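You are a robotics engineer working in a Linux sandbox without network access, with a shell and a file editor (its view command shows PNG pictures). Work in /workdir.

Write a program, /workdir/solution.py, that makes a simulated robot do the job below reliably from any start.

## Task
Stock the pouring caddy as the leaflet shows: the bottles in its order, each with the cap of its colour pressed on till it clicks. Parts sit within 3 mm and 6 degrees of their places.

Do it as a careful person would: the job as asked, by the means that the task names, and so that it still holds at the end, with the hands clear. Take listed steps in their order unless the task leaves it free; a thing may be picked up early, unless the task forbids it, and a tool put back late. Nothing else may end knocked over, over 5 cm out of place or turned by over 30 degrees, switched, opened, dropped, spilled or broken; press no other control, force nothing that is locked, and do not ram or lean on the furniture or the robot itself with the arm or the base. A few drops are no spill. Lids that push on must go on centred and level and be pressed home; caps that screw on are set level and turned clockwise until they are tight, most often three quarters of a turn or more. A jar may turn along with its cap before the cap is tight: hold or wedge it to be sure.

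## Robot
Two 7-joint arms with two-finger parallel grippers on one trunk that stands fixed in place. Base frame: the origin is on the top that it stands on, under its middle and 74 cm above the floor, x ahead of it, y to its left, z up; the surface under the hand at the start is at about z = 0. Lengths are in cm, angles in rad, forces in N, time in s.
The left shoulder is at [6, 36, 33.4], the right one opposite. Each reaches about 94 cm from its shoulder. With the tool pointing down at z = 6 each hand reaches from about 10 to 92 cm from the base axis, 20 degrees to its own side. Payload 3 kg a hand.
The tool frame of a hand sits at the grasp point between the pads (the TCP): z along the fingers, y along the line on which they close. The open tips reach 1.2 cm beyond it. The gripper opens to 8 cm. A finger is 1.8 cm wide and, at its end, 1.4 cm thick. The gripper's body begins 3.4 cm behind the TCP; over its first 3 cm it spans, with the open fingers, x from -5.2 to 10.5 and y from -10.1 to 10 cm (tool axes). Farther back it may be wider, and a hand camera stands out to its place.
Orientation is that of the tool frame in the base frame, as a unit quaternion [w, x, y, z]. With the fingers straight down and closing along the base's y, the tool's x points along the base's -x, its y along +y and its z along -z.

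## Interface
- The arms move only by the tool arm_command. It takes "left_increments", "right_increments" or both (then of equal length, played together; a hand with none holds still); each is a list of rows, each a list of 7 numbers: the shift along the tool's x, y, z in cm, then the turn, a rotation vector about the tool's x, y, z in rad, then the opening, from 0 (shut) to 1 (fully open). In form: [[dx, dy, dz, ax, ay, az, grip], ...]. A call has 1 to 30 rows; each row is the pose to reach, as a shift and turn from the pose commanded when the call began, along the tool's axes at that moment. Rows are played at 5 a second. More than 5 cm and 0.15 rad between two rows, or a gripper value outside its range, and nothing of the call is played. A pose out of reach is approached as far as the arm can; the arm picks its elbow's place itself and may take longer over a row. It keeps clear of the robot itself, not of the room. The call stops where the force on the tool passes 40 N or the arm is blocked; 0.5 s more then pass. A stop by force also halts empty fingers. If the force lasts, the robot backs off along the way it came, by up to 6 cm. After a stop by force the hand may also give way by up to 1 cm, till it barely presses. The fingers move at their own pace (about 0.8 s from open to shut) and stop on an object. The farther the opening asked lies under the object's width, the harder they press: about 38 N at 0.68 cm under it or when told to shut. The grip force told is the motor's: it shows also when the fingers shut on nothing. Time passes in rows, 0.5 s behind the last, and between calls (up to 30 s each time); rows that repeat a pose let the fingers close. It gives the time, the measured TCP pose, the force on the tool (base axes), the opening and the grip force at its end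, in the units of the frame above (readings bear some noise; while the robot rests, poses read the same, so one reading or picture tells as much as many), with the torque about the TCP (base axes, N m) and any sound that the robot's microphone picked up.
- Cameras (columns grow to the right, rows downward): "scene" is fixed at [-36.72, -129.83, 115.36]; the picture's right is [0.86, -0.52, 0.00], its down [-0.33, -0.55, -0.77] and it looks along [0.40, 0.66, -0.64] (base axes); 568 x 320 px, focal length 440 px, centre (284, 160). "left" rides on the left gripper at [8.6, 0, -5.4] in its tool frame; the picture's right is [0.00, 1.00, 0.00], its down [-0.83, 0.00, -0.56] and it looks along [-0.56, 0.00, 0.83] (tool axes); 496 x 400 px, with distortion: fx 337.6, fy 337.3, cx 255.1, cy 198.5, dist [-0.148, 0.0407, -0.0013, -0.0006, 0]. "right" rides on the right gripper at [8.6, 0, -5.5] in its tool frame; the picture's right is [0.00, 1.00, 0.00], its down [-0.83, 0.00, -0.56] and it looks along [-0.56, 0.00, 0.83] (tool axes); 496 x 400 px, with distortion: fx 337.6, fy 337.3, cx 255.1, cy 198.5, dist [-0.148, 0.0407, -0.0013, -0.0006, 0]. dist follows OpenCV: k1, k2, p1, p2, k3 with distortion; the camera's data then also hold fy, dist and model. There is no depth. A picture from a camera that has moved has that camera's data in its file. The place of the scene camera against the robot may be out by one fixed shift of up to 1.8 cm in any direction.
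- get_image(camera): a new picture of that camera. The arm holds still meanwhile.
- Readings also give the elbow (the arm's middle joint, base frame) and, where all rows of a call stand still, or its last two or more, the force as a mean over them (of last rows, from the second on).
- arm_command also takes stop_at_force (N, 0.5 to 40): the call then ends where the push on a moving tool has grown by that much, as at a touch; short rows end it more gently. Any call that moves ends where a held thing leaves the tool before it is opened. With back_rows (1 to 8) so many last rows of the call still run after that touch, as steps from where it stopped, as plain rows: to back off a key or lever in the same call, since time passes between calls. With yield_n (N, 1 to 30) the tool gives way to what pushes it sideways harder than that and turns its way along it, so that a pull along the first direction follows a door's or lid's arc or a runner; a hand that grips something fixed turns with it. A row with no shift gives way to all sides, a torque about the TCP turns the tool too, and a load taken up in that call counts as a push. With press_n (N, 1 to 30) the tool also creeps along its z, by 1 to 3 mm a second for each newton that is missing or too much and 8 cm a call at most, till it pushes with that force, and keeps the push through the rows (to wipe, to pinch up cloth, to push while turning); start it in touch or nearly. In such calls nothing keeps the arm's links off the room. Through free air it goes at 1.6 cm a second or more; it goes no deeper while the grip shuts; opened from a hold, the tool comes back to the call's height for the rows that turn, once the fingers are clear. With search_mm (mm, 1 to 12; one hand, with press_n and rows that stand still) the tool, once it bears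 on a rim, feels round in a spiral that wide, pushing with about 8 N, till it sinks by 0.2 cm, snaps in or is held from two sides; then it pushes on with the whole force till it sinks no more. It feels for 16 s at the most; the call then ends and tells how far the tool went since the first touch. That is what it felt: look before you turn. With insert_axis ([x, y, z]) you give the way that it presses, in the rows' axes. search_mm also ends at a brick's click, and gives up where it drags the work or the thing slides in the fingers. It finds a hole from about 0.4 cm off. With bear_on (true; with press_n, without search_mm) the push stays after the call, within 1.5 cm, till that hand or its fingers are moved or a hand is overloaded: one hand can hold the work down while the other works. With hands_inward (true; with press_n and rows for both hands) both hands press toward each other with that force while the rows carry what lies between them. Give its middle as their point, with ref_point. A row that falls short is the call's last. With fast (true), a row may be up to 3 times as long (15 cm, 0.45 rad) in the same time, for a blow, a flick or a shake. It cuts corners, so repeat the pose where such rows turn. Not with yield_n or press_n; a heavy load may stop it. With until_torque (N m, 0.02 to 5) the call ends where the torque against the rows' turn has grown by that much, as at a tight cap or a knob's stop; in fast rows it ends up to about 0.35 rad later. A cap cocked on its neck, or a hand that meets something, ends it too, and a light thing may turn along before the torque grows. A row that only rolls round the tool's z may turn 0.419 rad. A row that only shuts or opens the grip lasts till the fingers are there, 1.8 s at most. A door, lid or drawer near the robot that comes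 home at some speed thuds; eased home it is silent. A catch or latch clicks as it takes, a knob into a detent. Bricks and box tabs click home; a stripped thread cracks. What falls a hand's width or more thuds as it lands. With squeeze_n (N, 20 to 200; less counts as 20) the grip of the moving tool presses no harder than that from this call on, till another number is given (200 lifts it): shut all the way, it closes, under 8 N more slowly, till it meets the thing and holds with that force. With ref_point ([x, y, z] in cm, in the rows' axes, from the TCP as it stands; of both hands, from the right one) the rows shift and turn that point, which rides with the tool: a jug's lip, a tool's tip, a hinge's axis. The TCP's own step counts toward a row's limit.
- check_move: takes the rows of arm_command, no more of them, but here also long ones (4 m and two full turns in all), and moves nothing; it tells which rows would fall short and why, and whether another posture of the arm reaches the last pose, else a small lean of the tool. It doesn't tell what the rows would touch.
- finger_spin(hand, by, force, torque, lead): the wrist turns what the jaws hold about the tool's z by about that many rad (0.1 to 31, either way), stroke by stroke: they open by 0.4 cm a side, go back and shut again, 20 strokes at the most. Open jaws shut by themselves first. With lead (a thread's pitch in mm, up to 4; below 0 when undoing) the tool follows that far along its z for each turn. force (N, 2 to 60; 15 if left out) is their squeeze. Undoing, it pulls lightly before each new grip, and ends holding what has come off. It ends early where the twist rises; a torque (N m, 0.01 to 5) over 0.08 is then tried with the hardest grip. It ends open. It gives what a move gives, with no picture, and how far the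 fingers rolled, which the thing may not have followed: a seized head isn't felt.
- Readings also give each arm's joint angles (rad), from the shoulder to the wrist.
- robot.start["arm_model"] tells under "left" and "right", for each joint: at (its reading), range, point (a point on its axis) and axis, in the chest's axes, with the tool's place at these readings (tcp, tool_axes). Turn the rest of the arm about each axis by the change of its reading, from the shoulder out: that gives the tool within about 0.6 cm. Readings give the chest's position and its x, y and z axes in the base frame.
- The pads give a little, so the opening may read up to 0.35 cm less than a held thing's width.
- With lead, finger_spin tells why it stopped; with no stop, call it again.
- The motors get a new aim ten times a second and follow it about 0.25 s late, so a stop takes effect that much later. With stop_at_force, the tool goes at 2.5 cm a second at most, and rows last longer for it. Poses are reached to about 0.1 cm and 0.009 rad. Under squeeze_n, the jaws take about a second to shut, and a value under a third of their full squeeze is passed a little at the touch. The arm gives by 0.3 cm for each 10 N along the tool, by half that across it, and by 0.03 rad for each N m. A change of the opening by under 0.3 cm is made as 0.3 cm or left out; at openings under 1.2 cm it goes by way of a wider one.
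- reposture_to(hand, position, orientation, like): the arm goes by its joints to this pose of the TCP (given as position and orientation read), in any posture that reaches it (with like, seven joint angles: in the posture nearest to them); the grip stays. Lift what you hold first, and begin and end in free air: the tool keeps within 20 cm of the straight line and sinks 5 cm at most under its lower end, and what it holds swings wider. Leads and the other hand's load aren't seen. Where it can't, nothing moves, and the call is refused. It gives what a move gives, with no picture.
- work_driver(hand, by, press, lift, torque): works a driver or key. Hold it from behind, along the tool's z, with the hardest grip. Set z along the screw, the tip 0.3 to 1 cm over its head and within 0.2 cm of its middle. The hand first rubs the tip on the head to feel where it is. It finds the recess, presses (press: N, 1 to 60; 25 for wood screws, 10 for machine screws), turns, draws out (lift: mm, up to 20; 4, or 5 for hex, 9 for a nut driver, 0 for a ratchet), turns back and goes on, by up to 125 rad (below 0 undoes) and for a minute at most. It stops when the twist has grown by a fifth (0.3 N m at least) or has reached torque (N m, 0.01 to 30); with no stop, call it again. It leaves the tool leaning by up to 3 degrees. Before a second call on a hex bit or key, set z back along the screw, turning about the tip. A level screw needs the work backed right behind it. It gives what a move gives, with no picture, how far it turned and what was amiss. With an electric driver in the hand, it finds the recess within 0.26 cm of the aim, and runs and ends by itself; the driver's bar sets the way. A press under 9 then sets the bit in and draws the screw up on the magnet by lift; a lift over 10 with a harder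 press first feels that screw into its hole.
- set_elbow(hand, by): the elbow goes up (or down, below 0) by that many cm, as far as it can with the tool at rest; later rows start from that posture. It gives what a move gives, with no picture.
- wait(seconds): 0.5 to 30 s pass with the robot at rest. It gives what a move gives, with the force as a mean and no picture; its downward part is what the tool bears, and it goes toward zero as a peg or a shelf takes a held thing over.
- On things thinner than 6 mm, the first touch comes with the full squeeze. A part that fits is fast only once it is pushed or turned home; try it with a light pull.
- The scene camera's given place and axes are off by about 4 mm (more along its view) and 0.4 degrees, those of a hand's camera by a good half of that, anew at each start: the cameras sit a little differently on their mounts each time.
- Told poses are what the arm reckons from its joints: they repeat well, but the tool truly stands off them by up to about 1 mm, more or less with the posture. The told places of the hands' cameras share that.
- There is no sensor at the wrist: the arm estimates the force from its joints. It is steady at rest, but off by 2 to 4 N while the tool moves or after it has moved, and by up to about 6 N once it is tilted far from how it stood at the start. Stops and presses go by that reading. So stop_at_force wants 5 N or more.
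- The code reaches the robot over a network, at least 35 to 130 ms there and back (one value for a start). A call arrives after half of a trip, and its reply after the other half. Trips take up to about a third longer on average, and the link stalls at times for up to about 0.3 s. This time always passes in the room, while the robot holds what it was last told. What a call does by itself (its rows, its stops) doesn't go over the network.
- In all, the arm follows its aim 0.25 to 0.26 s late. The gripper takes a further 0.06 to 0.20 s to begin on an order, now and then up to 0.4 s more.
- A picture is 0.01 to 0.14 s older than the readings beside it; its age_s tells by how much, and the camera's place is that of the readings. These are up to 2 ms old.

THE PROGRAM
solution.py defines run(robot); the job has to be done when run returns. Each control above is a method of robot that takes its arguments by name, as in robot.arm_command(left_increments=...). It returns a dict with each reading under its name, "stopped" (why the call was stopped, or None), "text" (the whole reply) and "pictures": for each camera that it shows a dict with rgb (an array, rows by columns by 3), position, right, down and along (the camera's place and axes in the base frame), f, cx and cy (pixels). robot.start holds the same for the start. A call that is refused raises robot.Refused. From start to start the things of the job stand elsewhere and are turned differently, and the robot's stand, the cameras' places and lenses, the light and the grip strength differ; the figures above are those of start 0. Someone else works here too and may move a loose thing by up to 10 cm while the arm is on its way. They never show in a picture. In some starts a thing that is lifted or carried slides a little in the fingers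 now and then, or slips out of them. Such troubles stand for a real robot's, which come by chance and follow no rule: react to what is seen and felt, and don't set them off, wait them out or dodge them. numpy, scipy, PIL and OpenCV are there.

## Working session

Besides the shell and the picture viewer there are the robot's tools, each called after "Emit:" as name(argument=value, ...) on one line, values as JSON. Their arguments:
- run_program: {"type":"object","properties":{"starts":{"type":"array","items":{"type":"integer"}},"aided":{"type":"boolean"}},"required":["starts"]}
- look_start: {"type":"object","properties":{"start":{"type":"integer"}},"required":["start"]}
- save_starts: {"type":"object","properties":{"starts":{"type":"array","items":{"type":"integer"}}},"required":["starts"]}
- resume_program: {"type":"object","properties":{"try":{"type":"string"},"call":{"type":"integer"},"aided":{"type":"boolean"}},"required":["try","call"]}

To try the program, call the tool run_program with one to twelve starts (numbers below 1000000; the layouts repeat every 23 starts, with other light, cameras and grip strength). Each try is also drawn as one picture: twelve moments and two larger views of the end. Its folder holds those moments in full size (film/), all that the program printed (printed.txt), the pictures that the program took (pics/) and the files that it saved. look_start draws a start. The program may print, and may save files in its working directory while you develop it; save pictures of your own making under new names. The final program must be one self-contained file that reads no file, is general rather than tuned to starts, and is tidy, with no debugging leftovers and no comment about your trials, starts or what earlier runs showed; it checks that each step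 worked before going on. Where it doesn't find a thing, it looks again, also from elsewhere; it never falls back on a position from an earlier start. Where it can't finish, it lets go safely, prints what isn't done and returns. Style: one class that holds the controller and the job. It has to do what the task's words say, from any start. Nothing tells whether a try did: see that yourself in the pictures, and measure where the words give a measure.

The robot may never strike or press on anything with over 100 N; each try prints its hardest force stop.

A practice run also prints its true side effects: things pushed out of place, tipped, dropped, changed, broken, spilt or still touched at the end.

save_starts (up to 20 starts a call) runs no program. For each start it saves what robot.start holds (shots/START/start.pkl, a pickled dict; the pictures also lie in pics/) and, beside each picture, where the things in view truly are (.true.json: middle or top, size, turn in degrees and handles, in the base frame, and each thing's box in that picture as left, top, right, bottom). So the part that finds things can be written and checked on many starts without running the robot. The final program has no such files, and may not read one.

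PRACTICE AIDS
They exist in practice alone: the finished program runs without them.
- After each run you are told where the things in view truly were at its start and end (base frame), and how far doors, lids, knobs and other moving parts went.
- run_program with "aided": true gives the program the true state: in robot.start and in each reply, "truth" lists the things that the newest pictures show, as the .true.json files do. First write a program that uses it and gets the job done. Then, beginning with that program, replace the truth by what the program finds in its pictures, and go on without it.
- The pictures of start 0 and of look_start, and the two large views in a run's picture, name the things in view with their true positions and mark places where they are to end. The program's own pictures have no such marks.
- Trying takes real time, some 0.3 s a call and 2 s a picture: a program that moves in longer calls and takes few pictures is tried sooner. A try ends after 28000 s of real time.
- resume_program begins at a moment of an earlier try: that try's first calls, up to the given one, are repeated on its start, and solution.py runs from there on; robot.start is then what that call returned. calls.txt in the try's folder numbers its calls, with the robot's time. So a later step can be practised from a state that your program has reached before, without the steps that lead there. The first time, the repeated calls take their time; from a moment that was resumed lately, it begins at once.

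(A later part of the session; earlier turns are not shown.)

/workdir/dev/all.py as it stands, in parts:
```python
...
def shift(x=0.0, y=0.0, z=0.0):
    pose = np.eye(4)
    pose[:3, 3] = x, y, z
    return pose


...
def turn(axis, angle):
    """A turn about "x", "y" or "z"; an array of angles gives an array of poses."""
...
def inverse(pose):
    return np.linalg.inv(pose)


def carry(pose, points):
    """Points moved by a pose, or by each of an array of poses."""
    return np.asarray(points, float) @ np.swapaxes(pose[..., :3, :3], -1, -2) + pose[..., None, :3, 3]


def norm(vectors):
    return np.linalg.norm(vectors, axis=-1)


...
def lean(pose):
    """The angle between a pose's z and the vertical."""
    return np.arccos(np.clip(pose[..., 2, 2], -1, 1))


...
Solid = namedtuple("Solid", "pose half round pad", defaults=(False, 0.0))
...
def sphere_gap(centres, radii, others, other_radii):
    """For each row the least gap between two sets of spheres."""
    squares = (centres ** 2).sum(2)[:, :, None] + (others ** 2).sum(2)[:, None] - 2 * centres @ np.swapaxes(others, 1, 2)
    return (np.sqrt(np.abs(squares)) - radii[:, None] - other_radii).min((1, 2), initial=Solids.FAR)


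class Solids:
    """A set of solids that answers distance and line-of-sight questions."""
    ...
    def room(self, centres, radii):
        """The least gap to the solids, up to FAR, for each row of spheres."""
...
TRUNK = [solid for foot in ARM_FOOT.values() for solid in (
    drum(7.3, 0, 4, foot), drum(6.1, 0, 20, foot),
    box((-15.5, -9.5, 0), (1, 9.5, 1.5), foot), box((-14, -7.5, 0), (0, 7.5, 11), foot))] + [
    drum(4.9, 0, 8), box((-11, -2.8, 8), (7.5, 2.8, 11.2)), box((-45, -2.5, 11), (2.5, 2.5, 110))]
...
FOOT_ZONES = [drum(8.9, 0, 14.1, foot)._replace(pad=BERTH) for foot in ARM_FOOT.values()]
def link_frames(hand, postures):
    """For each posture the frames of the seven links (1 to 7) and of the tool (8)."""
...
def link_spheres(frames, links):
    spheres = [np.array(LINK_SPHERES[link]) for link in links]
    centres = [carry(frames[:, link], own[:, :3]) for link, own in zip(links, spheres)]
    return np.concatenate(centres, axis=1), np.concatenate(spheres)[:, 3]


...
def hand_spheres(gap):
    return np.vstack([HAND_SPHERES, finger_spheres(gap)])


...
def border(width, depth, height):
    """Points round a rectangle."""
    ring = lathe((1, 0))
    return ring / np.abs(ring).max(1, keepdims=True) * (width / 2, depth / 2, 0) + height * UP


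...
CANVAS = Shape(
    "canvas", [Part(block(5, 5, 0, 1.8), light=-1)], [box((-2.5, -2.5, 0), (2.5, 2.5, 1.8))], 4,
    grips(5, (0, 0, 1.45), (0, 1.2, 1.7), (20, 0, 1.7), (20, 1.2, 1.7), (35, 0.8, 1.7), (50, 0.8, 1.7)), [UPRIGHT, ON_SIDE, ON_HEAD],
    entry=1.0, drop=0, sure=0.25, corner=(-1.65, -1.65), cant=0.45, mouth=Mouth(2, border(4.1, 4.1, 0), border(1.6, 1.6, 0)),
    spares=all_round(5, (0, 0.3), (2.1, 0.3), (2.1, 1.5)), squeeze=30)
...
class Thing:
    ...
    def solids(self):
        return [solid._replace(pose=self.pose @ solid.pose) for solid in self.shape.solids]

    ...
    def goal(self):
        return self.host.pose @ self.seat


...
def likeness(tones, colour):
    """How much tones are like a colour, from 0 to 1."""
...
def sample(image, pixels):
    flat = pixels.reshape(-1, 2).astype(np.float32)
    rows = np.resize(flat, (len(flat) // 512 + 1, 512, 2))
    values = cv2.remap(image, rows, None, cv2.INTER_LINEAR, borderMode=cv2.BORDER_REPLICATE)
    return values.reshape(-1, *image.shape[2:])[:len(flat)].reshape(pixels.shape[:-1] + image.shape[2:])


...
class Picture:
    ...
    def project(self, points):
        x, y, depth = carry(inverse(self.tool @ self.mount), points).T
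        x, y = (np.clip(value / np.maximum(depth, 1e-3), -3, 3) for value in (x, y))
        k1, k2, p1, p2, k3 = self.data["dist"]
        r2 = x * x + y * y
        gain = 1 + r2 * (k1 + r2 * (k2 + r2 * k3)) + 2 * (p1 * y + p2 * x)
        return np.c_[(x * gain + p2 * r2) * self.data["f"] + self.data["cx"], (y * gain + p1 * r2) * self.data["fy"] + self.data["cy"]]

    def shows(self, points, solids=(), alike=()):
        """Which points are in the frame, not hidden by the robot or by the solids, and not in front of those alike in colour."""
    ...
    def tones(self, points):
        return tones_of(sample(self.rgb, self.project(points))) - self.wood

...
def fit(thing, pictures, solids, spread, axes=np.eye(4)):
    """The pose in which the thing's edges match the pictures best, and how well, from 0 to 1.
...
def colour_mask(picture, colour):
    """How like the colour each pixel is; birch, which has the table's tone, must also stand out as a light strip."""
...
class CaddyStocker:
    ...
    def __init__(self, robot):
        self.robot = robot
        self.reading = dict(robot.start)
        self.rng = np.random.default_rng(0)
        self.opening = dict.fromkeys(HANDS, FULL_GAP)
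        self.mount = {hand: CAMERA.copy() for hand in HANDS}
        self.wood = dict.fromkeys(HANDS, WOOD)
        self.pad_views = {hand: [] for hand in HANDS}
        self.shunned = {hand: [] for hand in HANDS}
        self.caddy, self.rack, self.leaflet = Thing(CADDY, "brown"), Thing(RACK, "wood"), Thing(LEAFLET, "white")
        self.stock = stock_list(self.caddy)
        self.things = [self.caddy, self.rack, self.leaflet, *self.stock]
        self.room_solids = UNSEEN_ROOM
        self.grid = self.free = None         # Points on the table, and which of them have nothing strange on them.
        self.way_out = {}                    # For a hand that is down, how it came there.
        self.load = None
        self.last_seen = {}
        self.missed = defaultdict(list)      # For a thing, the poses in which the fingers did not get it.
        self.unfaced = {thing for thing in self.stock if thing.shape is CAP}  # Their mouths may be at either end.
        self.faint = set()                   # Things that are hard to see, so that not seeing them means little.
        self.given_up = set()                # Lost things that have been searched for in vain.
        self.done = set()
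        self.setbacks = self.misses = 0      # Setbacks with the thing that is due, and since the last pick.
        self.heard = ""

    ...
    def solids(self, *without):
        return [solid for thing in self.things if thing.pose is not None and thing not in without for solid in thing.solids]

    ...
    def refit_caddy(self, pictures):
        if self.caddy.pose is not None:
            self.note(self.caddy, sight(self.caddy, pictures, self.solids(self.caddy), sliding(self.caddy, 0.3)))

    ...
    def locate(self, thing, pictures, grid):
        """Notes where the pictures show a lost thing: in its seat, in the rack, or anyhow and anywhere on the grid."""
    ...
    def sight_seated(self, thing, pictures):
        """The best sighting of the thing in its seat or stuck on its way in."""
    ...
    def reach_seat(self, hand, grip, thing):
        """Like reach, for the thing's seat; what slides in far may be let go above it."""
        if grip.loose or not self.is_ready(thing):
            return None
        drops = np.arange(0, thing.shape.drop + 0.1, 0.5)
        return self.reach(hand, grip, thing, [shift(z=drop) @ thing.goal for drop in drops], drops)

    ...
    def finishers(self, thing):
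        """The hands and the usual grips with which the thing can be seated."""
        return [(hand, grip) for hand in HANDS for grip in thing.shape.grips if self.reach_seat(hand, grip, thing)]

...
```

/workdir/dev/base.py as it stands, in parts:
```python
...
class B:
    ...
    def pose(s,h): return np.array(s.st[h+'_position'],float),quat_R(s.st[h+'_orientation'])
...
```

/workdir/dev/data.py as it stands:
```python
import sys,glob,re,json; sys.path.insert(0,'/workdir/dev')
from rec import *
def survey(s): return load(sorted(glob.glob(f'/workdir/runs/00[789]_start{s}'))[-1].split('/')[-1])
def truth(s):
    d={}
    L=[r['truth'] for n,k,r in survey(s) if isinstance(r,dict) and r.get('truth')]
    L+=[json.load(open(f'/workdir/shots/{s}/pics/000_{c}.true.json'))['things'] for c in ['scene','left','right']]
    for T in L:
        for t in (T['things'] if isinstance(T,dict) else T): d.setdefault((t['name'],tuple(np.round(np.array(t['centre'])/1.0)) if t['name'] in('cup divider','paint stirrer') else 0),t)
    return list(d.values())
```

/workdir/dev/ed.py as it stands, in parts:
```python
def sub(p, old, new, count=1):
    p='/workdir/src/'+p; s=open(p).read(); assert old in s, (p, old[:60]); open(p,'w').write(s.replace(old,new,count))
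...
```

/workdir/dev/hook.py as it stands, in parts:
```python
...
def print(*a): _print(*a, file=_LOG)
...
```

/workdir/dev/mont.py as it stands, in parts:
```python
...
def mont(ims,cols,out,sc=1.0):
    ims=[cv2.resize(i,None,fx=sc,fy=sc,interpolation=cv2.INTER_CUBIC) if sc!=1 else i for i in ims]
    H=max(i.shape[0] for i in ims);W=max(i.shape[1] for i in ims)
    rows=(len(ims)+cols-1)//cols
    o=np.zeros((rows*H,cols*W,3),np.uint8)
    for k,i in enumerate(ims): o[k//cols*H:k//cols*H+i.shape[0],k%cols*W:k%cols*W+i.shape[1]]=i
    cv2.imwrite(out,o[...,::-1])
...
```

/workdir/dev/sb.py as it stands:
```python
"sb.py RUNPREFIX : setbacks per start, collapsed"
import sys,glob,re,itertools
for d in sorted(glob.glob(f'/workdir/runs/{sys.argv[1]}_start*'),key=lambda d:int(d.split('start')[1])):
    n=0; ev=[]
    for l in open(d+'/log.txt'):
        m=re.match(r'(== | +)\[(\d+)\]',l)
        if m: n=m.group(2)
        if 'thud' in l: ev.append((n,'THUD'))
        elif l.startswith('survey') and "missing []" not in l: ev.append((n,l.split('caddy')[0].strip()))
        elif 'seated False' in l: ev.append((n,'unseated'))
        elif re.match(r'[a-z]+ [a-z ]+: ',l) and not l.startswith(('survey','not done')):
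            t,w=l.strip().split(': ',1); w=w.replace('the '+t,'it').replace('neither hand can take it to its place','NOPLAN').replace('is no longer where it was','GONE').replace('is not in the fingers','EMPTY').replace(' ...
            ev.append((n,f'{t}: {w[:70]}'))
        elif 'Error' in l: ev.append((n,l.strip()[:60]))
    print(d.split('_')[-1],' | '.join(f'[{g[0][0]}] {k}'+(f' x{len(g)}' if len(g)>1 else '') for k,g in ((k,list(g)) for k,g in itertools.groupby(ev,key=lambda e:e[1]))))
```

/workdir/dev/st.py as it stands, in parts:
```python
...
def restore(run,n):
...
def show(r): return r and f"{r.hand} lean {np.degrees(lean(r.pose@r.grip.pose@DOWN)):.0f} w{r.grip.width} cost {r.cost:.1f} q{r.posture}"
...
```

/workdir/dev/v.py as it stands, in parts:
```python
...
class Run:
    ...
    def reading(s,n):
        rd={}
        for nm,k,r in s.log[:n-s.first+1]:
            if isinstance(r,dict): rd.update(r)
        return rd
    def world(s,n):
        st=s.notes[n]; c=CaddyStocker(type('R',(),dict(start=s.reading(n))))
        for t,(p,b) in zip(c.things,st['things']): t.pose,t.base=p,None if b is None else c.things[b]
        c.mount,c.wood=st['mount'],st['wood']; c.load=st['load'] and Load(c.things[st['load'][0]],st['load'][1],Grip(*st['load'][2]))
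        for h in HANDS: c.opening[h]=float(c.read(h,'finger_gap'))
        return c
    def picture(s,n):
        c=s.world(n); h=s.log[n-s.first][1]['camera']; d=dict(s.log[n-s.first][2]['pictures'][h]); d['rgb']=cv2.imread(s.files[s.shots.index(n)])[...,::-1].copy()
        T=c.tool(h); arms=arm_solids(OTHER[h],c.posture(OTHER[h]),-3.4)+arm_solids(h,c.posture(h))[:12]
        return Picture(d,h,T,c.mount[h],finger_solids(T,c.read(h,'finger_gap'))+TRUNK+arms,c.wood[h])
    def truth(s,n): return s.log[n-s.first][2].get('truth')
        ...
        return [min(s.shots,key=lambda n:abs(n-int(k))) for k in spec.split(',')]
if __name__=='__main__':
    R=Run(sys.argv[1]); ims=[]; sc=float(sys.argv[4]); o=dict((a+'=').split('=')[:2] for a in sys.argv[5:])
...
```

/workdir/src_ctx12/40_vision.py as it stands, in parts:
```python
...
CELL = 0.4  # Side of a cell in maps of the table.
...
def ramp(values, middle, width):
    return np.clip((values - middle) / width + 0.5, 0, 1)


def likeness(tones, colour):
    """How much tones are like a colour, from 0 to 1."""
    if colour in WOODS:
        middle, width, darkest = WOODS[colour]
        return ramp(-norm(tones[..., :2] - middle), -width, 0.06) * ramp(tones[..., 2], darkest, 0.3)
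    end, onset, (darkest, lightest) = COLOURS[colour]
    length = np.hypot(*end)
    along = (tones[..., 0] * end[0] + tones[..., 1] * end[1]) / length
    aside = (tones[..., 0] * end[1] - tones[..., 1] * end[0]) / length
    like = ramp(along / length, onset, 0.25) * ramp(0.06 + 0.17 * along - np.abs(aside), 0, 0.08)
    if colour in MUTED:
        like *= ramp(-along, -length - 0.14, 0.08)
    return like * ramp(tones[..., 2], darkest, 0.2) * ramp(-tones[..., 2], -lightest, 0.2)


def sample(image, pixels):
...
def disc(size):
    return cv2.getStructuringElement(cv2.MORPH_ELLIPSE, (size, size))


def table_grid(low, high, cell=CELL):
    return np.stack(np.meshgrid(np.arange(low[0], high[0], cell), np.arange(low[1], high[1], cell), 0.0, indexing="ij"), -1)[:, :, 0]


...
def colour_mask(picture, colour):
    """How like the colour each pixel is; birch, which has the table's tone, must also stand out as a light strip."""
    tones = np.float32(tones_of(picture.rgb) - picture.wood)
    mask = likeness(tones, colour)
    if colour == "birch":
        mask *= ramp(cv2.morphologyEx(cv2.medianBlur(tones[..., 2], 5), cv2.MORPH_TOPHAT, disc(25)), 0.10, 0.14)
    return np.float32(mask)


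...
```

```bash
cd /workdir/dev; export OMP_NUM_THREADS=1 OPENBLAS_NUM_THREADS=1; cat lib.py | head -20; cat > t94.py <<'E'
"stirrer seat scores with other fills"
from v import *
import re,lib
def scores(R,n,k,idx):
    c=R.world(n); shots=[s for s in R.shots if s<=n][-k:]; P=[R.picture(s) for s in shots]
    c.done={t for t in c.stock if t.base is t.host}; c.refit_caddy(P); t=c.stock[idx]; t.pose=None
    f=c.sight_seated(t,P); S=c.solids(t); pr=carry(f.pose,t.shape.probes)
    sh=[p.shows(pr,S) for p in P]
    a=np.concatenate([likeness(p.tones(pr),'birch')[s] for p,s in zip(P,sh)]); b=np.concatenate([sample(colour_mask(p,'birch'),p.project(pr))[s] for p,s in zip(P,sh)])
    low=carry(f.pose,np.array([(x,0,z) for x in (-0.5,0,0.5) for z in np.linspace(2.4,4,6)]))
    d=np.concatenate([likeness(p.tones(low),'birch')[p.shows(low,S)] for p in P])
    return np.array([f.score,a.mean(),b.mean(),d.mean() if len(d) else -1])
for run,n,k in [('027_start67',1148,6),('027_start67',1244,3),('027_start67',1256,3),('027_start67',1300,3),('027_start52',1591,3),('027_start52',1634,3),('027_start52',2266,3),('027_start52',2275,3)]:
    R=Run(run); print(run,n,[scores(R,n,k,i).round(2) for i in (18,19)])
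for d in sorted(glob.glob('/workdir/runs/024_*')):
    if '49' in d: continue
    R=Run(os.path.basename(d)); n=R.shots[-1]; print(d[-2:],[scores(R,n,3,i).round(2) for i in (18,19)])
E
python3 t94.py 2>&1 | tail -24
```

```text
import sys,glob; sys.path.insert(0,'/workdir/dev')
from data import *
exec(compile(''.join(open(_f).read() for _f in sorted(glob.glob('/workdir/src/[0-9]*.py'))),'/workdir/dev/all.py','exec')); open('/workdir/dev/all.py','w').write(''.join(open(_f).read() for _f in sorted(glob.glob('/workdir/src/[0-9]*.py'))))
np.set_printoptions(precision=2,suppress=True,linewidth=220)
KINDS={'pouring caddy':(CADDY,'brown',0),'split cup':(SPLIT_CUP,'white',90),'cup divider':(DIVIDER,'teal',90),'paint stirrer':(STIRRER,'table',0),'measuring cup':(MEASURING_CUP,'sky',0),'flower strainer':(STRAINER,'pink',0),'small black canvas':(CANVAS,'black',0)}
def true_thing(t):
    n=t['name']
    if n.endswith('paint bottle'): sh,c,a=BOTTLE,n.split()[0],0
    elif n.endswith('spout cap'): sh,c,a=CAP,n.split()[0],0
    elif n in KINDS: sh,c,a=KINDS[n]
    else: return None
    return Thing(sh,c,shift(*t['centre'])@turn('z',np.radians(t['yaw']+a))@turn('y',-np.radians(t['tilt']) if t['tilt']>20 else 0)@shift(*-sh.middle))
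def true_things(s): return [t for t in map(true_thing,truth(s)) if t]
def tool_of(rd,h):
    T=shift(*rd[h+'_position']); T[:3,:3]=Rotation.from_quat(np.roll(rd[h+'_orientation'],-1)).as_matrix(); return T
def pictures_of(log,mounts=None):
    out=[]
    for i,c,p,rd,_ in pics(log):
        if c=='scene': continue
        T=tool_of(rd,c); o=OTHER[c]
027_start67 1148 [array([0.66, 0.99, 0.2 , 0.87]), array([0.31, 0.98, 0.16, 0.36])]
027_start67 1244 [array([0.72, 0.96, 0.27, 0.72]), array([0.41, 1.  , 0.62, 0.91])]
027_start67 1256 [array([0.62, 1.  , 0.27, 1.  ]), array([0.18, 0.88, 0.38, 0.75])]
027_start67 1300 [array([0.57, 0.95, 0.23, 0.89]), array([0.25, 0.8 , 0.39, 0.62])]
027_start52 1591 [array([0.22, 0.5 , 0.12, 0.33]), array([0.15, 0.68, 0.18, 0.57])]
027_start52 1634 [array([0.18, 0.7 , 0.25, 0.59]), array([0.61, 0.98, 0.51, 1.  ])]
027_start52 2266 [array([0.35, 0.73, 0.65, 0.23]), array([0.65, 1.  , 0.11, 0.88])]
027_start52 2275 [array([0.28, 0.7 , 0.2 , 0.62]), array([0.59, 1.  , 0.36, 1.  ])]
24 [array([0.63, 1.  , 0.21, 1.  ]), array([0.61, 0.94, 0.33, 0.97])]
28 [array([0.57, 0.91, 0.04, 1.  ]), array([0.6 , 0.97, 0.2 , 1.  ])]
34 [array([0.69, 0.98, 0.44, 1.  ]), array([0.65, 1.  , 0.1 , 0.99])]
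38 [array([0.67, 1.  , 0.16, 1.  ]), array([0.66, 0.98, 0.15, 0.98])]
48 [array([0.65, 1.  , 0.18, 1.  ]), array([0.64, 1.  , 0.38, 1.  ])]
53 [array([0.59, 1.  , 0.23, 1.  ]), array([0.67, 0.98, 0.39, 0.99])]
54 [array([0.69, 0.95, 0.16, 1.  ]), array([0.61, 0.96, 0.15, 0.99])]
55 [array([0.56, 0.96, 0.29, 1.  ]), array([0.58, 0.97, 0.21, 1.  ])]
56 [array([0.61, 1.  , 0.36, 1.  ]), array([0.61, 0.99, 0.16, 0.94])]
62 [array([0.64, 0.98, 0.21, 1.  ]), array([0.64, 0.95, 0.12, 0.99])]
63 [array([0.58, 1.  , 0.2 , 1.  ]), array([0.61, 0.99, 0.38, 0.99])]
```

```bash
cd /workdir/dev; export OMP_NUM_THREADS=1 OPENBLAS_NUM_THREADS=1; cat > /tmp/f.py <<'E'
from st import *
R=Run('027_start59')
for n in (748,756):
    rd=R.reading(n); q=np.array(rd['right_joint angles']); o=np.array(rd['left_joint angles']); print(n,q,'left',o)
    F=link_frames('right',q); sp=hand_spheres(0.3); G=carry(F[:,8],sp[:,:3])
    print('tool',F[0,8,:3,3],F[0,8,:3,2],F[0,8,:3,0])
    for k in range(1,7):
        c,r=link_spheres(link_frames('left',o),(k,)); g=norm(G[0][:,None]-c[0])-sp[:,3,None]-r; i=np.unravel_index(g.argmin(),g.shape)
        a=[(j,round(float(sphere_gap(*link_spheres(F,(j,)),c,r)[0]),1)) for j in range(3,7)]
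        if min(g.min(),*[x[1] for x in a])<8: print('  left link',k,'hand gap',g.min().round(2),sp[i[0]],a)
    print('  zones hand',Solids(FOOT_ZONES).room(G,sp[:,3]),'links',Solids(FOOT_ZONES).room(*link_spheres(F,range(3,7))),'trunk',Solids(TRUNK).room(G,sp[:,3]),Solids(TRUNK).room(*link_spheres(F,range(3,7))))
c=restore('027_start59',729); t=c.stock[12]; print(t.goal[:3,3])
for h,g in c.finishers(t): print(h,round(g.cost,1),show(c.reach_seat(h,g,t)),c.reach_seat(h,g,t).park)
E
PYTHONPATH=. python3 /tmp/f.py; python3 sb.py 024 | cut -c1-420
```

```text
start24 [673] sky measuring cup: it does not go in
start28 [251] green cap: there was no good place for it | [657] white split cup: it GONE
start34 
start38 [505] THUD | [505] blue cap: stopped (right hand): the held thing left the tool | [577] THUD | [577] blue cap: it EMPTY | [766] white split cup: row 3 (right hand): the force on the tool changed by as much as was as | [775] white split cup: row 4 (right hand): the force on the tool changed by as much as was as x2 | [1449] blue cap: it EMPTY | [1497] black canvas: NOPLAN x12
start48 [130] purple bottle: it EMPTY | [154] THUD | [154] purple bottle: stopped (left hand): the held thing left the tool | [176] purple bottle: it EMPTY | [498] purple cap: no free way for the right arm | [736] pink strainer: no free way for the left arm x3 | [804] sky measuring cup: no free way for the left arm x13
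start49 [57] green bottle: it does not go in x9 | [298] red bottle: no free way for the right arm x3 | [529] red cap: it does not go in | [805] white split cup: it does not go in x9 | [1147] sky measuring cup: the right arm cannot get out of the way | [1163] sky measuring cup: no free way for the left arm | [1244] sky measuring cup: it does not go in x3 | [1281] sky measuring cup: no free way for the left arm | [1355
start53 [220] green cap: the pink strainer GONE | [592] white split cup: no free way for the left arm
start54 [75] red bottle: it EMPTY | [110] THUD | [110] red bottle: stopped (right hand): the held thing left the tool | [192] THUD | [192] purple bottle: stopped (right hand): the held thing left the tool | [483] blue bottle: it does not go in x3 | [537] THUD | [537] blue bottle: it EMPTY | [839] white split cup: no free way for the left arm x3 | [1046] sky measuring cup: no free way for the left arm x6 | [1112] sky 
start55 [370] yellow cap: no free way for the right arm | [642] black canvas: no free way for the right arm x2 | [693] pink strainer: no free way for the left arm x9 | [788] sky measuring cup: no free way for the left arm | [811] birch stirrer: no free way for the right arm x2 | [927] pink strainer: no free way for the left arm x4
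start56 [713] sky measuring cup: it does not go in
start62 [201] blue bottle: it EMPTY | [666] white split cup: it GONE | [941] birch stirrer: it does not go in
start63 [234] green cap: it GONE | [351] yellow cap: it EMPTY | [611] THUD | [611] white split cup: stopped (left hand): the held thing left the tool | [634] white split cup: no free way for the left arm x3 | [924] birch stirrer: it does not go inTraceback (most recent call last):
  File "/tmp/f.py", line 1, in <module>
    from st import *
  File "/workdir/dev/st.py", line 2, in <module>
    from v import *
  File "/workdir/dev/v.py", line 2, in <module>
    from lib import *
  File "/workdir/dev/lib.py", line 2, in <module>
    from data import *
  File "/workdir/dev/data.py", line 2, in <module>
    from rec import *
  File "/workdir/dev/rec.py", line 1, in <module>
    import pickle,sys,numpy as np,cv2
ModuleNotFoundError: No module named 'cv2'
```

```bash
cd /workdir/dev; export OMP_NUM_THREADS=1 OPENBLAS_NUM_THREADS=1; cp /tmp/f.py t95.py; python3 t95.py; python3 sb.py 027 | tr '|' '\n' | grep "no free way\|out of the way\|posture" | cut -c1-100 | tr '\n' ';'
```

```text
748 [ 0.79  0.97  0.76  1.49 -1.15  1.06 -1.24] left [-0.02 -0.19 -1.39  1.9   0.01  1.29 -0.8 ]
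tool [25.99 33.23  9.73] [ 0.34  0.02 -0.94] [0.94 0.05 0.34]
  left link 1 hand gap 5.56 [  0.    0.  -16.    4.6] [(3, 5.0), (4, 5.0), (5, 5.0), (6, 3.2)]
  left link 2 hand gap 7.81 [  0.    0.  -16.    4.6] [(3, 5.0), (4, 5.0), (5, 2.7), (6, 1.8)]
  left link 3 hand gap 23.06 [  0.    0.  -16.    4.6] [(3, 5.0), (4, 5.0), (5, 5.0), (6, 5.0)]
  left link 4 hand gap 37.35 [  0.    0.  -16.    4.6] [(3, 5.0), (4, 5.0), (5, 5.0), (6, 5.0)]
  left link 5 hand gap 43.42 [  0.    0.  -16.    4.6] [(3, 5.0), (4, 5.0), (5, 5.0), (6, 5.0)]
  left link 6 hand gap 50.51 [  0.   -6.8 -12.7   2.2] [(3, 5.0), (4, 5.0), (5, 5.0), (6, 5.0)]
  zones hand [1.87] links [5.] trunk [5.] [5.]
756 [ 0.51  1.48  1.42  1.48 -1.8   1.55 -1.2 ] left [-0.02 -0.19 -1.39  1.9   0.01  1.29 -0.8 ]
tool [26.29 33.19  9.82] [ 0.35  0.02 -0.94] [0.94 0.05 0.35]
  left link 1 hand gap 5.82 [  0.    0.  -16.    4.6] [(3, 5.0), (4, 5.0), (5, 5.0), (6, 3.4)]
  left link 2 hand gap 7.96 [  0.    0.  -16.    4.6] [(3, 5.0), (4, 5.0), (5, 2.8), (6, 2.0)]
  left link 3 hand gap 23.14 [  0.    0.  -16.    4.6] [(3, 5.0), (4, 5.0), (5, 5.0), (6, 5.0)]
  left link 4 hand gap 37.41 [  0.    0.  -16.    4.6] [(3, 5.0), (4, 5.0), (5, 5.0), (6, 5.0)]
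  left link 5 hand gap 43.43 [  0.    0.  -16.    4.6] [(3, 5.0), (4, 5.0), (5, 5.0), (6, 5.0)]
  left link 6 hand gap 50.52 [  0.   -6.8 -12.7   2.2] [(3, 5.0), (4, 5.0), (5, 5.0), (6, 5.0)]
  zones hand [2.16] links [5.] trunk [5.] [5.]
[26.46 29.39  1.1 ]
left 0.0 left lean 0 w0.3 cost 8.4 q[-0.78  0.19  1.4   2.74  2.66 -0.41 -2.02] [-1.3 -0.1  0.   1.9  0.   1.3 -0.8]
right 0.0 right lean 0 w0.3 cost 4.0 q[ 1.05  0.56  0.21  1.82 -0.16  0.77  1.29] [ 0.  -0.2 -1.4  1.9  0.   1.3 -0.8]
right 1.3 right lean 20 w0.3 cost 15.0 q[ 0.74  0.98  0.8   1.48 -1.17  1.09 -1.26] [ 0.  -0.2 -1.4  1.9  0.   1.3 -0.8]
right 1.3 right lean 20 w0.3 cost 10.4 q[ 1.18  0.43  0.14  1.89 -0.56  0.79 -1.49] [ 0.  -0.2 -1.4  1.9  0.   1.3 -0.8]
right 1.3 right lean 20 w0.3 cost 4.7 q[ 0.98  0.81  0.33  1.25  0.09  1.25 -2.  ] [ 0.  -0.2 -1.4  1.9  0.   1.3 -0.8]
start49 [65] red bottle: no free way for the right arm ; [800] teal divider: no free way for the left arm ; [834] teal divider: no free way for the left arm x3 ; [1170] black canvas: no free way for the left arm x4 ; [1215] teal divider: no free way for the left arm ; [656] white split cup: no free way for the left arm; [326] orange bottle: the left arm has not reached its posture ; [154] purple bottle: no free way for the right arm ; [749] white split cup: no free way for the right arm ; [69] green bottle: no free way for the right arm x2 ; [1105] black canvas: no free way for the left arm x3 ; [460] orange cap: no free way for the left arm ; [1173] teal divider: no free way for the right arm ; [438] orange cap: no free way for the right arm x2 ; [703] teal divider: no free way for the left arm x2 ; [731] teal divider: no free way for the left arm x5 ; [764] teal divider: no free way for the left arm x2 ; [872] sky measuring cup: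 the right arm cannot get out of the way ; [889] sky measuring cup: no free way for the left arm ; [910] birch stirrer: no free way for the right arm x4 ; [1066] birch stirrer: no free way for the right arm x2 ; [1256] teal divider: no free way for the left arm ; [1288] teal divider: no free way for the right arm ; [1300] teal divider: no free way for the right arm ;
```

```bash
cd /workdir/dev; export OMP_NUM_THREADS=1 OPENBLAS_NUM_THREADS=1; python3 v.py 027_start52 1355:1376 3 1; cp ../pics/m.png ../pics/m1.png; python3 v.py 027_start58 859:877 3 1; python3 -c "
import cv2,numpy as np
a,b=cv2.imread('/workdir/pics/m1.png'),cv2.imread('/workdir/pics/m.png'); cv2.imwrite('/workdir/pics/m.png',np.vstack([a[:400],b[:400]]))"
```

```text
(no output)
```

View /workdir/pics/m.png

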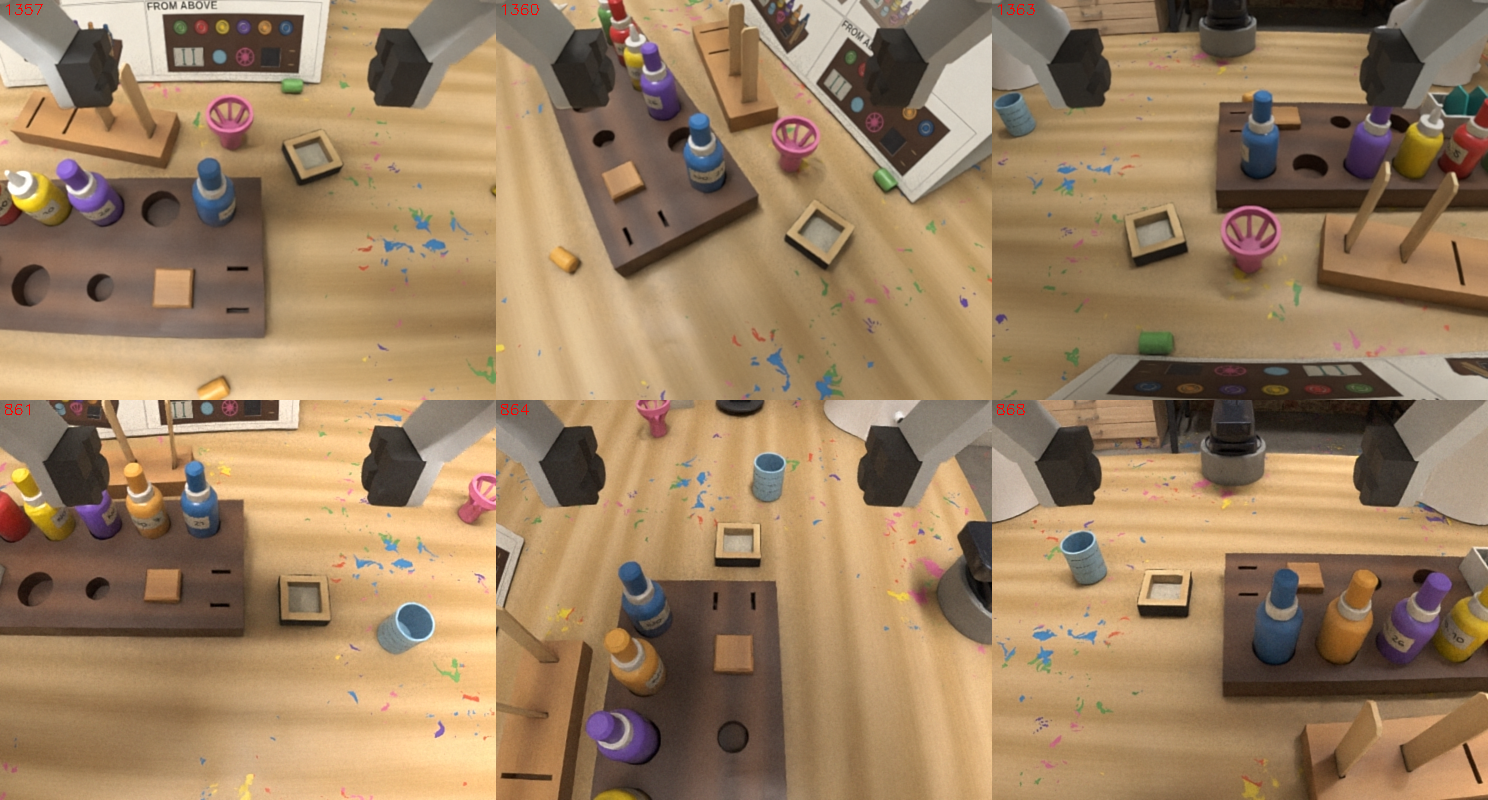

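```bash
cd /workdir; cp -r src src_ctx13; cd dev; export OMP_NUM_THREADS=1 OPENBLAS_NUM_THREADS=1; cat > t96.py <<'E'
"t96.py RUN call k idx [x,y,z,rest] : locate on the last k pictures"
from v import *
import time
def loc(run,n,k,idx,truth=None):
    R=Run(run); c=R.world(n); shots=[s for s in R.shots if s<=n][-k:]; P=[R.picture(s) for s in shots]
    st=R.states[max(s for s in R.states if s<=n)]; T=c.things
    c.done,c.last_seen={T[i] for i in st['done']},{T[i]:v for i,v in st['last_seen'].items()}
    c.room_solids=[Solid(*s) for s in st['room']]; c.grid=table_grid(st['grid'][0],st['grid'][1]+CELL/2)
    t=c.stock[idx]; t.pose=None; last=c.last_seen[t]
    global sight_fallen
    import lib; out=[]; old=lib.sight_fallen
    def spy(*a): out.append(old(*a)); return out[-1]
    lib.sight_fallen=spy; t0=time.time()
    c.locate(t,P,table_grid(last[:2]-24,last[:2]+24)); lib.sight_fallen=old
    f=out[-1]; g=replace(t,pose=f.pose)
    print(run,n,t,'score %.2f'%f.score,g.middle,'lean %.0f'%np.degrees(lean(f.pose)),'noted',t.pose is not None,'last',last,'%.0fs'%(time.time()-t0))
    return c,t,P,g
if __name__=='__main__':
    for a in sys.argv[1:]: loc(*eval(a))
E
cat > /tmp/e.py <<'E'
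from ed import *
sub('40_vision.py','''    """How like the colour each pixel is; birch, which has the table's tone, must also stand out as a light strip."""
''','''    """How like the colour each pixel is.

    Birch, which has the table's tone, must also stand out as a light strip; the canvas's pale back counts as black with its walls.
    """
''')
sub('40_vision.py','''    return np.float32(mask)
''','''    if colour == "black":
        back = likeness(tones, "white") * cv2.dilate(cv2.erode(np.float32(mask), disc(5)), np.ones((61, 61)))
        mask = cv2.morphologyEx(np.float32(np.maximum(mask, back)), cv2.MORPH_CLOSE, disc(15))
    return np.float32(mask)
''')
E
PYTHONPATH=.:$PYTHONPATH python3 /tmp/e.py; cat ed.py; python3 t96.py "'027_start52',1363,3,15" "'027_start52',1376,6,15" "'027_start58',868,3,15" "'027_start58',877,6,15" "'027_start60',1102,3,15" "'027_start59',785,3,12"
cat > /tmp/m.py <<'E'
from v import *
ims=[]
for run,ns in(('027_start52',(1357,1360,1363)),('027_start58',(861,864,868))):
    R=Run(run)
    for n in ns: ims.append(np.uint8(colour_mask(R.picture(n),'black')[::-1,::-1,None].repeat(3,2)*255))
mont(ims,3,'/workdir/pics/m.png',0.7)
E
PYTHONPATH=.:$PYTHONPATH python3 /tmp/m.py
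```

```text
def sub(p, old, new, count=1):
    p='/workdir/src/'+p; s=open(p).read(); assert old in s, (p, old[:60]); open(p,'w').write(s.replace(old,new,count))
def cut(p, a, b, new):
    p='/workdir/src/'+p; s=open(p).read(); i=s.index(a); j=s.index(b,i) if b else len(s); open(p,'w').write(s[:i]+new+s[j:])
027_start52 1363 black canvas score 0.08 [55.82 15.84  8.28] lean 127 noted False last [37.25  1.04 14.61] 6s
027_start52 1376 black canvas score 0.07 [57.04 15.64  6.51] lean 65 noted False last [37.25  1.04 14.61] 8s
027_start58 868 black canvas score 0.05 [52.14 -0.44  3.42] lean 16 noted False last [27.43 -0.18 14.67] 7s
027_start58 877 black canvas score 0.06 [26.67 23.49  5.09] lean 64 noted False last [27.43 -0.18 14.67] 9s
027_start60 1102 black canvas score 0.41 [ 28.42 -40.05   0.9 ] lean 180 noted True last [ 28.21 -40.06  14.66] 6s
027_start59 785 white split cup score 0.41 [ 67.46 -59.69   2.5 ] lean 180 noted True last [ 54.   -36.11   2.5 ] 6s
```

View /workdir/pics/m.png

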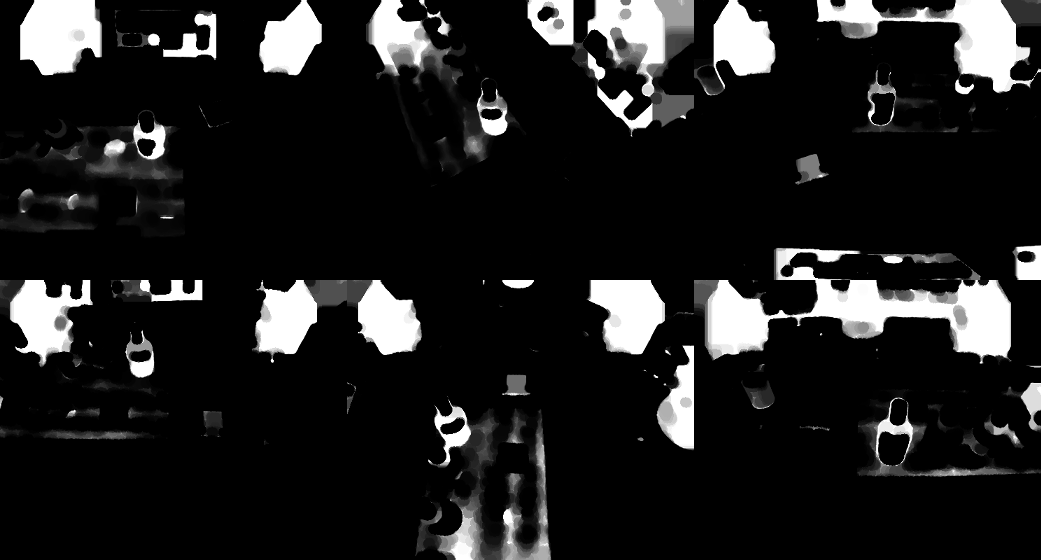

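```bash
cd /workdir/dev; export OMP_NUM_THREADS=1 OPENBLAS_NUM_THREADS=1; cat > /tmp/m.py <<'E'
from v import *
for run,ns in(('027_start52',(1357,1360,1363)),('027_start58',(861,864,868)),('027_start60',(1102,))):
    R=Run(run)
    for n in ns:
        P=R.picture(n); T=[t for t in R.truth(n) if 'canvas' in t['name']]
        if not T: continue
        T=T[0]; c=R.world(n); pose=shift(*T['centre'])@turn('z',np.radians(T['yaw']))
        f=fit(Thing(CANVAS,'black',pose@shift(z=-0.9)),[P],[],(0.2,0.2,0,0,0,0.1)); pose=f.pose
        e=carry(inverse(pose),[P.eye])[0]; W=border(5,5,0.9); W=W[((W*(e-W))[:,:2]*(np.abs(W[:,:2])>2.49)).sum(1)>10]
        med=lambda p:np.median(P.tones(carry(pose,p)),0)
        S=carry(c.caddy.pose,border(35.6,15,1.6)); S=S[P.shows(S,c.solids())]
        print(run[-2:],n,T['tilt'],'fit %.2f'%f.score,'wall',med(W),'frame',med(border(4.1,4.1,1.8)),'in',med(border(1.2,1.2,0.3)),'caddy side',np.median(P.tones(S),0) if len(S) else '')
E
PYTHONPATH=.:$PYTHONPATH python3 /tmp/m.py
```

```text
52 1357 180 fit 0.18 wall [-0.03  0.14 -1.44] frame [ 0.   -0.01 -0.01] in [-0.12  0.17 -0.03] caddy side [-0.03  0.15 -0.1 ]
52 1360 180 fit 0.11 wall [-0.01  0.12 -1.49] frame [ 0.   -0.03 -0.02] in [-0.12  0.16 -0.  ] caddy side [ 0.12 -0.04 -1.18]
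52 1363 180 fit 0.16 wall [-0.05  0.15 -1.45] frame [-0.01 -0.    0.03] in [-0.12  0.2   0.05] caddy side [ 0.14 -0.06 -1.15]
60 1102 0 fit 0.68 wall [-0.05  0.14 -1.52] frame [-0.15  0.32 -0.85] in [-0.15  0.33 -0.84] caddy side [ 0.07  0.   -1.02]
```

```bash
cd /workdir/dev; export OMP_NUM_THREADS=1 OPENBLAS_NUM_THREADS=1; cat > /tmp/e.py <<'E'
from ed import *
sub('40_vision.py','''        like *= ramp(-along, -length - 0.14, 0.08)
''','''        like *= ramp(-along, -length - 0.14, 0.08)
    if colour == "black":
        like = np.maximum(like, ramp(-tones[..., 2], 1.25, 0.2) * ramp(-norm(tones[..., :2] - np.multiply(end, 0.45)), -0.16, 0.08))
''')
sub('40_vision.py','cv2.erode(np.float32(mask), disc(5))','cv2.erode(np.float32(mask), disc(3))')
E
PYTHONPATH=.:$PYTHONPATH python3 /tmp/e.py; python3 t96.py "'027_start52',1363,3,15" "'027_start52',1376,6,15" "'027_start58',868,3,15" "'027_start58',877,6,15" "'027_start60',1102,3,15"
cat > /tmp/m.py <<'E'
from v import *
ims=[]
for run,ns in(('027_start52',(1357,1360,1363)),('027_start58',(861,864,868))):
    R=Run(run)
    for n in ns: ims.append(np.uint8(colour_mask(R.picture(n),'black')[::-1,::-1,None].repeat(3,2)*255))
mont(ims,3,'/workdir/pics/m.png',0.7)
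E
PYTHONPATH=.:$PYTHONPATH python3 /tmp/m.py
```

```text
027_start52 1363 black canvas score 0.15 [42.15 -6.63  0.9 ] lean 180 noted False last [37.25  1.04 14.61] 7s
027_start52 1376 black canvas score 0.15 [42.15 -6.59  0.9 ] lean 180 noted False last [37.25  1.04 14.61] 10s
027_start58 868 black canvas score 0.17 [27.24 -6.97  0.9 ] lean 180 noted False last [27.43 -0.18 14.67] 7s
027_start58 877 black canvas score 0.14 [27.23 -6.96  0.9 ] lean 180 noted False last [27.43 -0.18 14.67] 9s
027_start60 1102 black canvas score 0.53 [ 28.44 -40.04   0.9 ] lean 180 noted True last [ 28.21 -40.06  14.66] 5s
```

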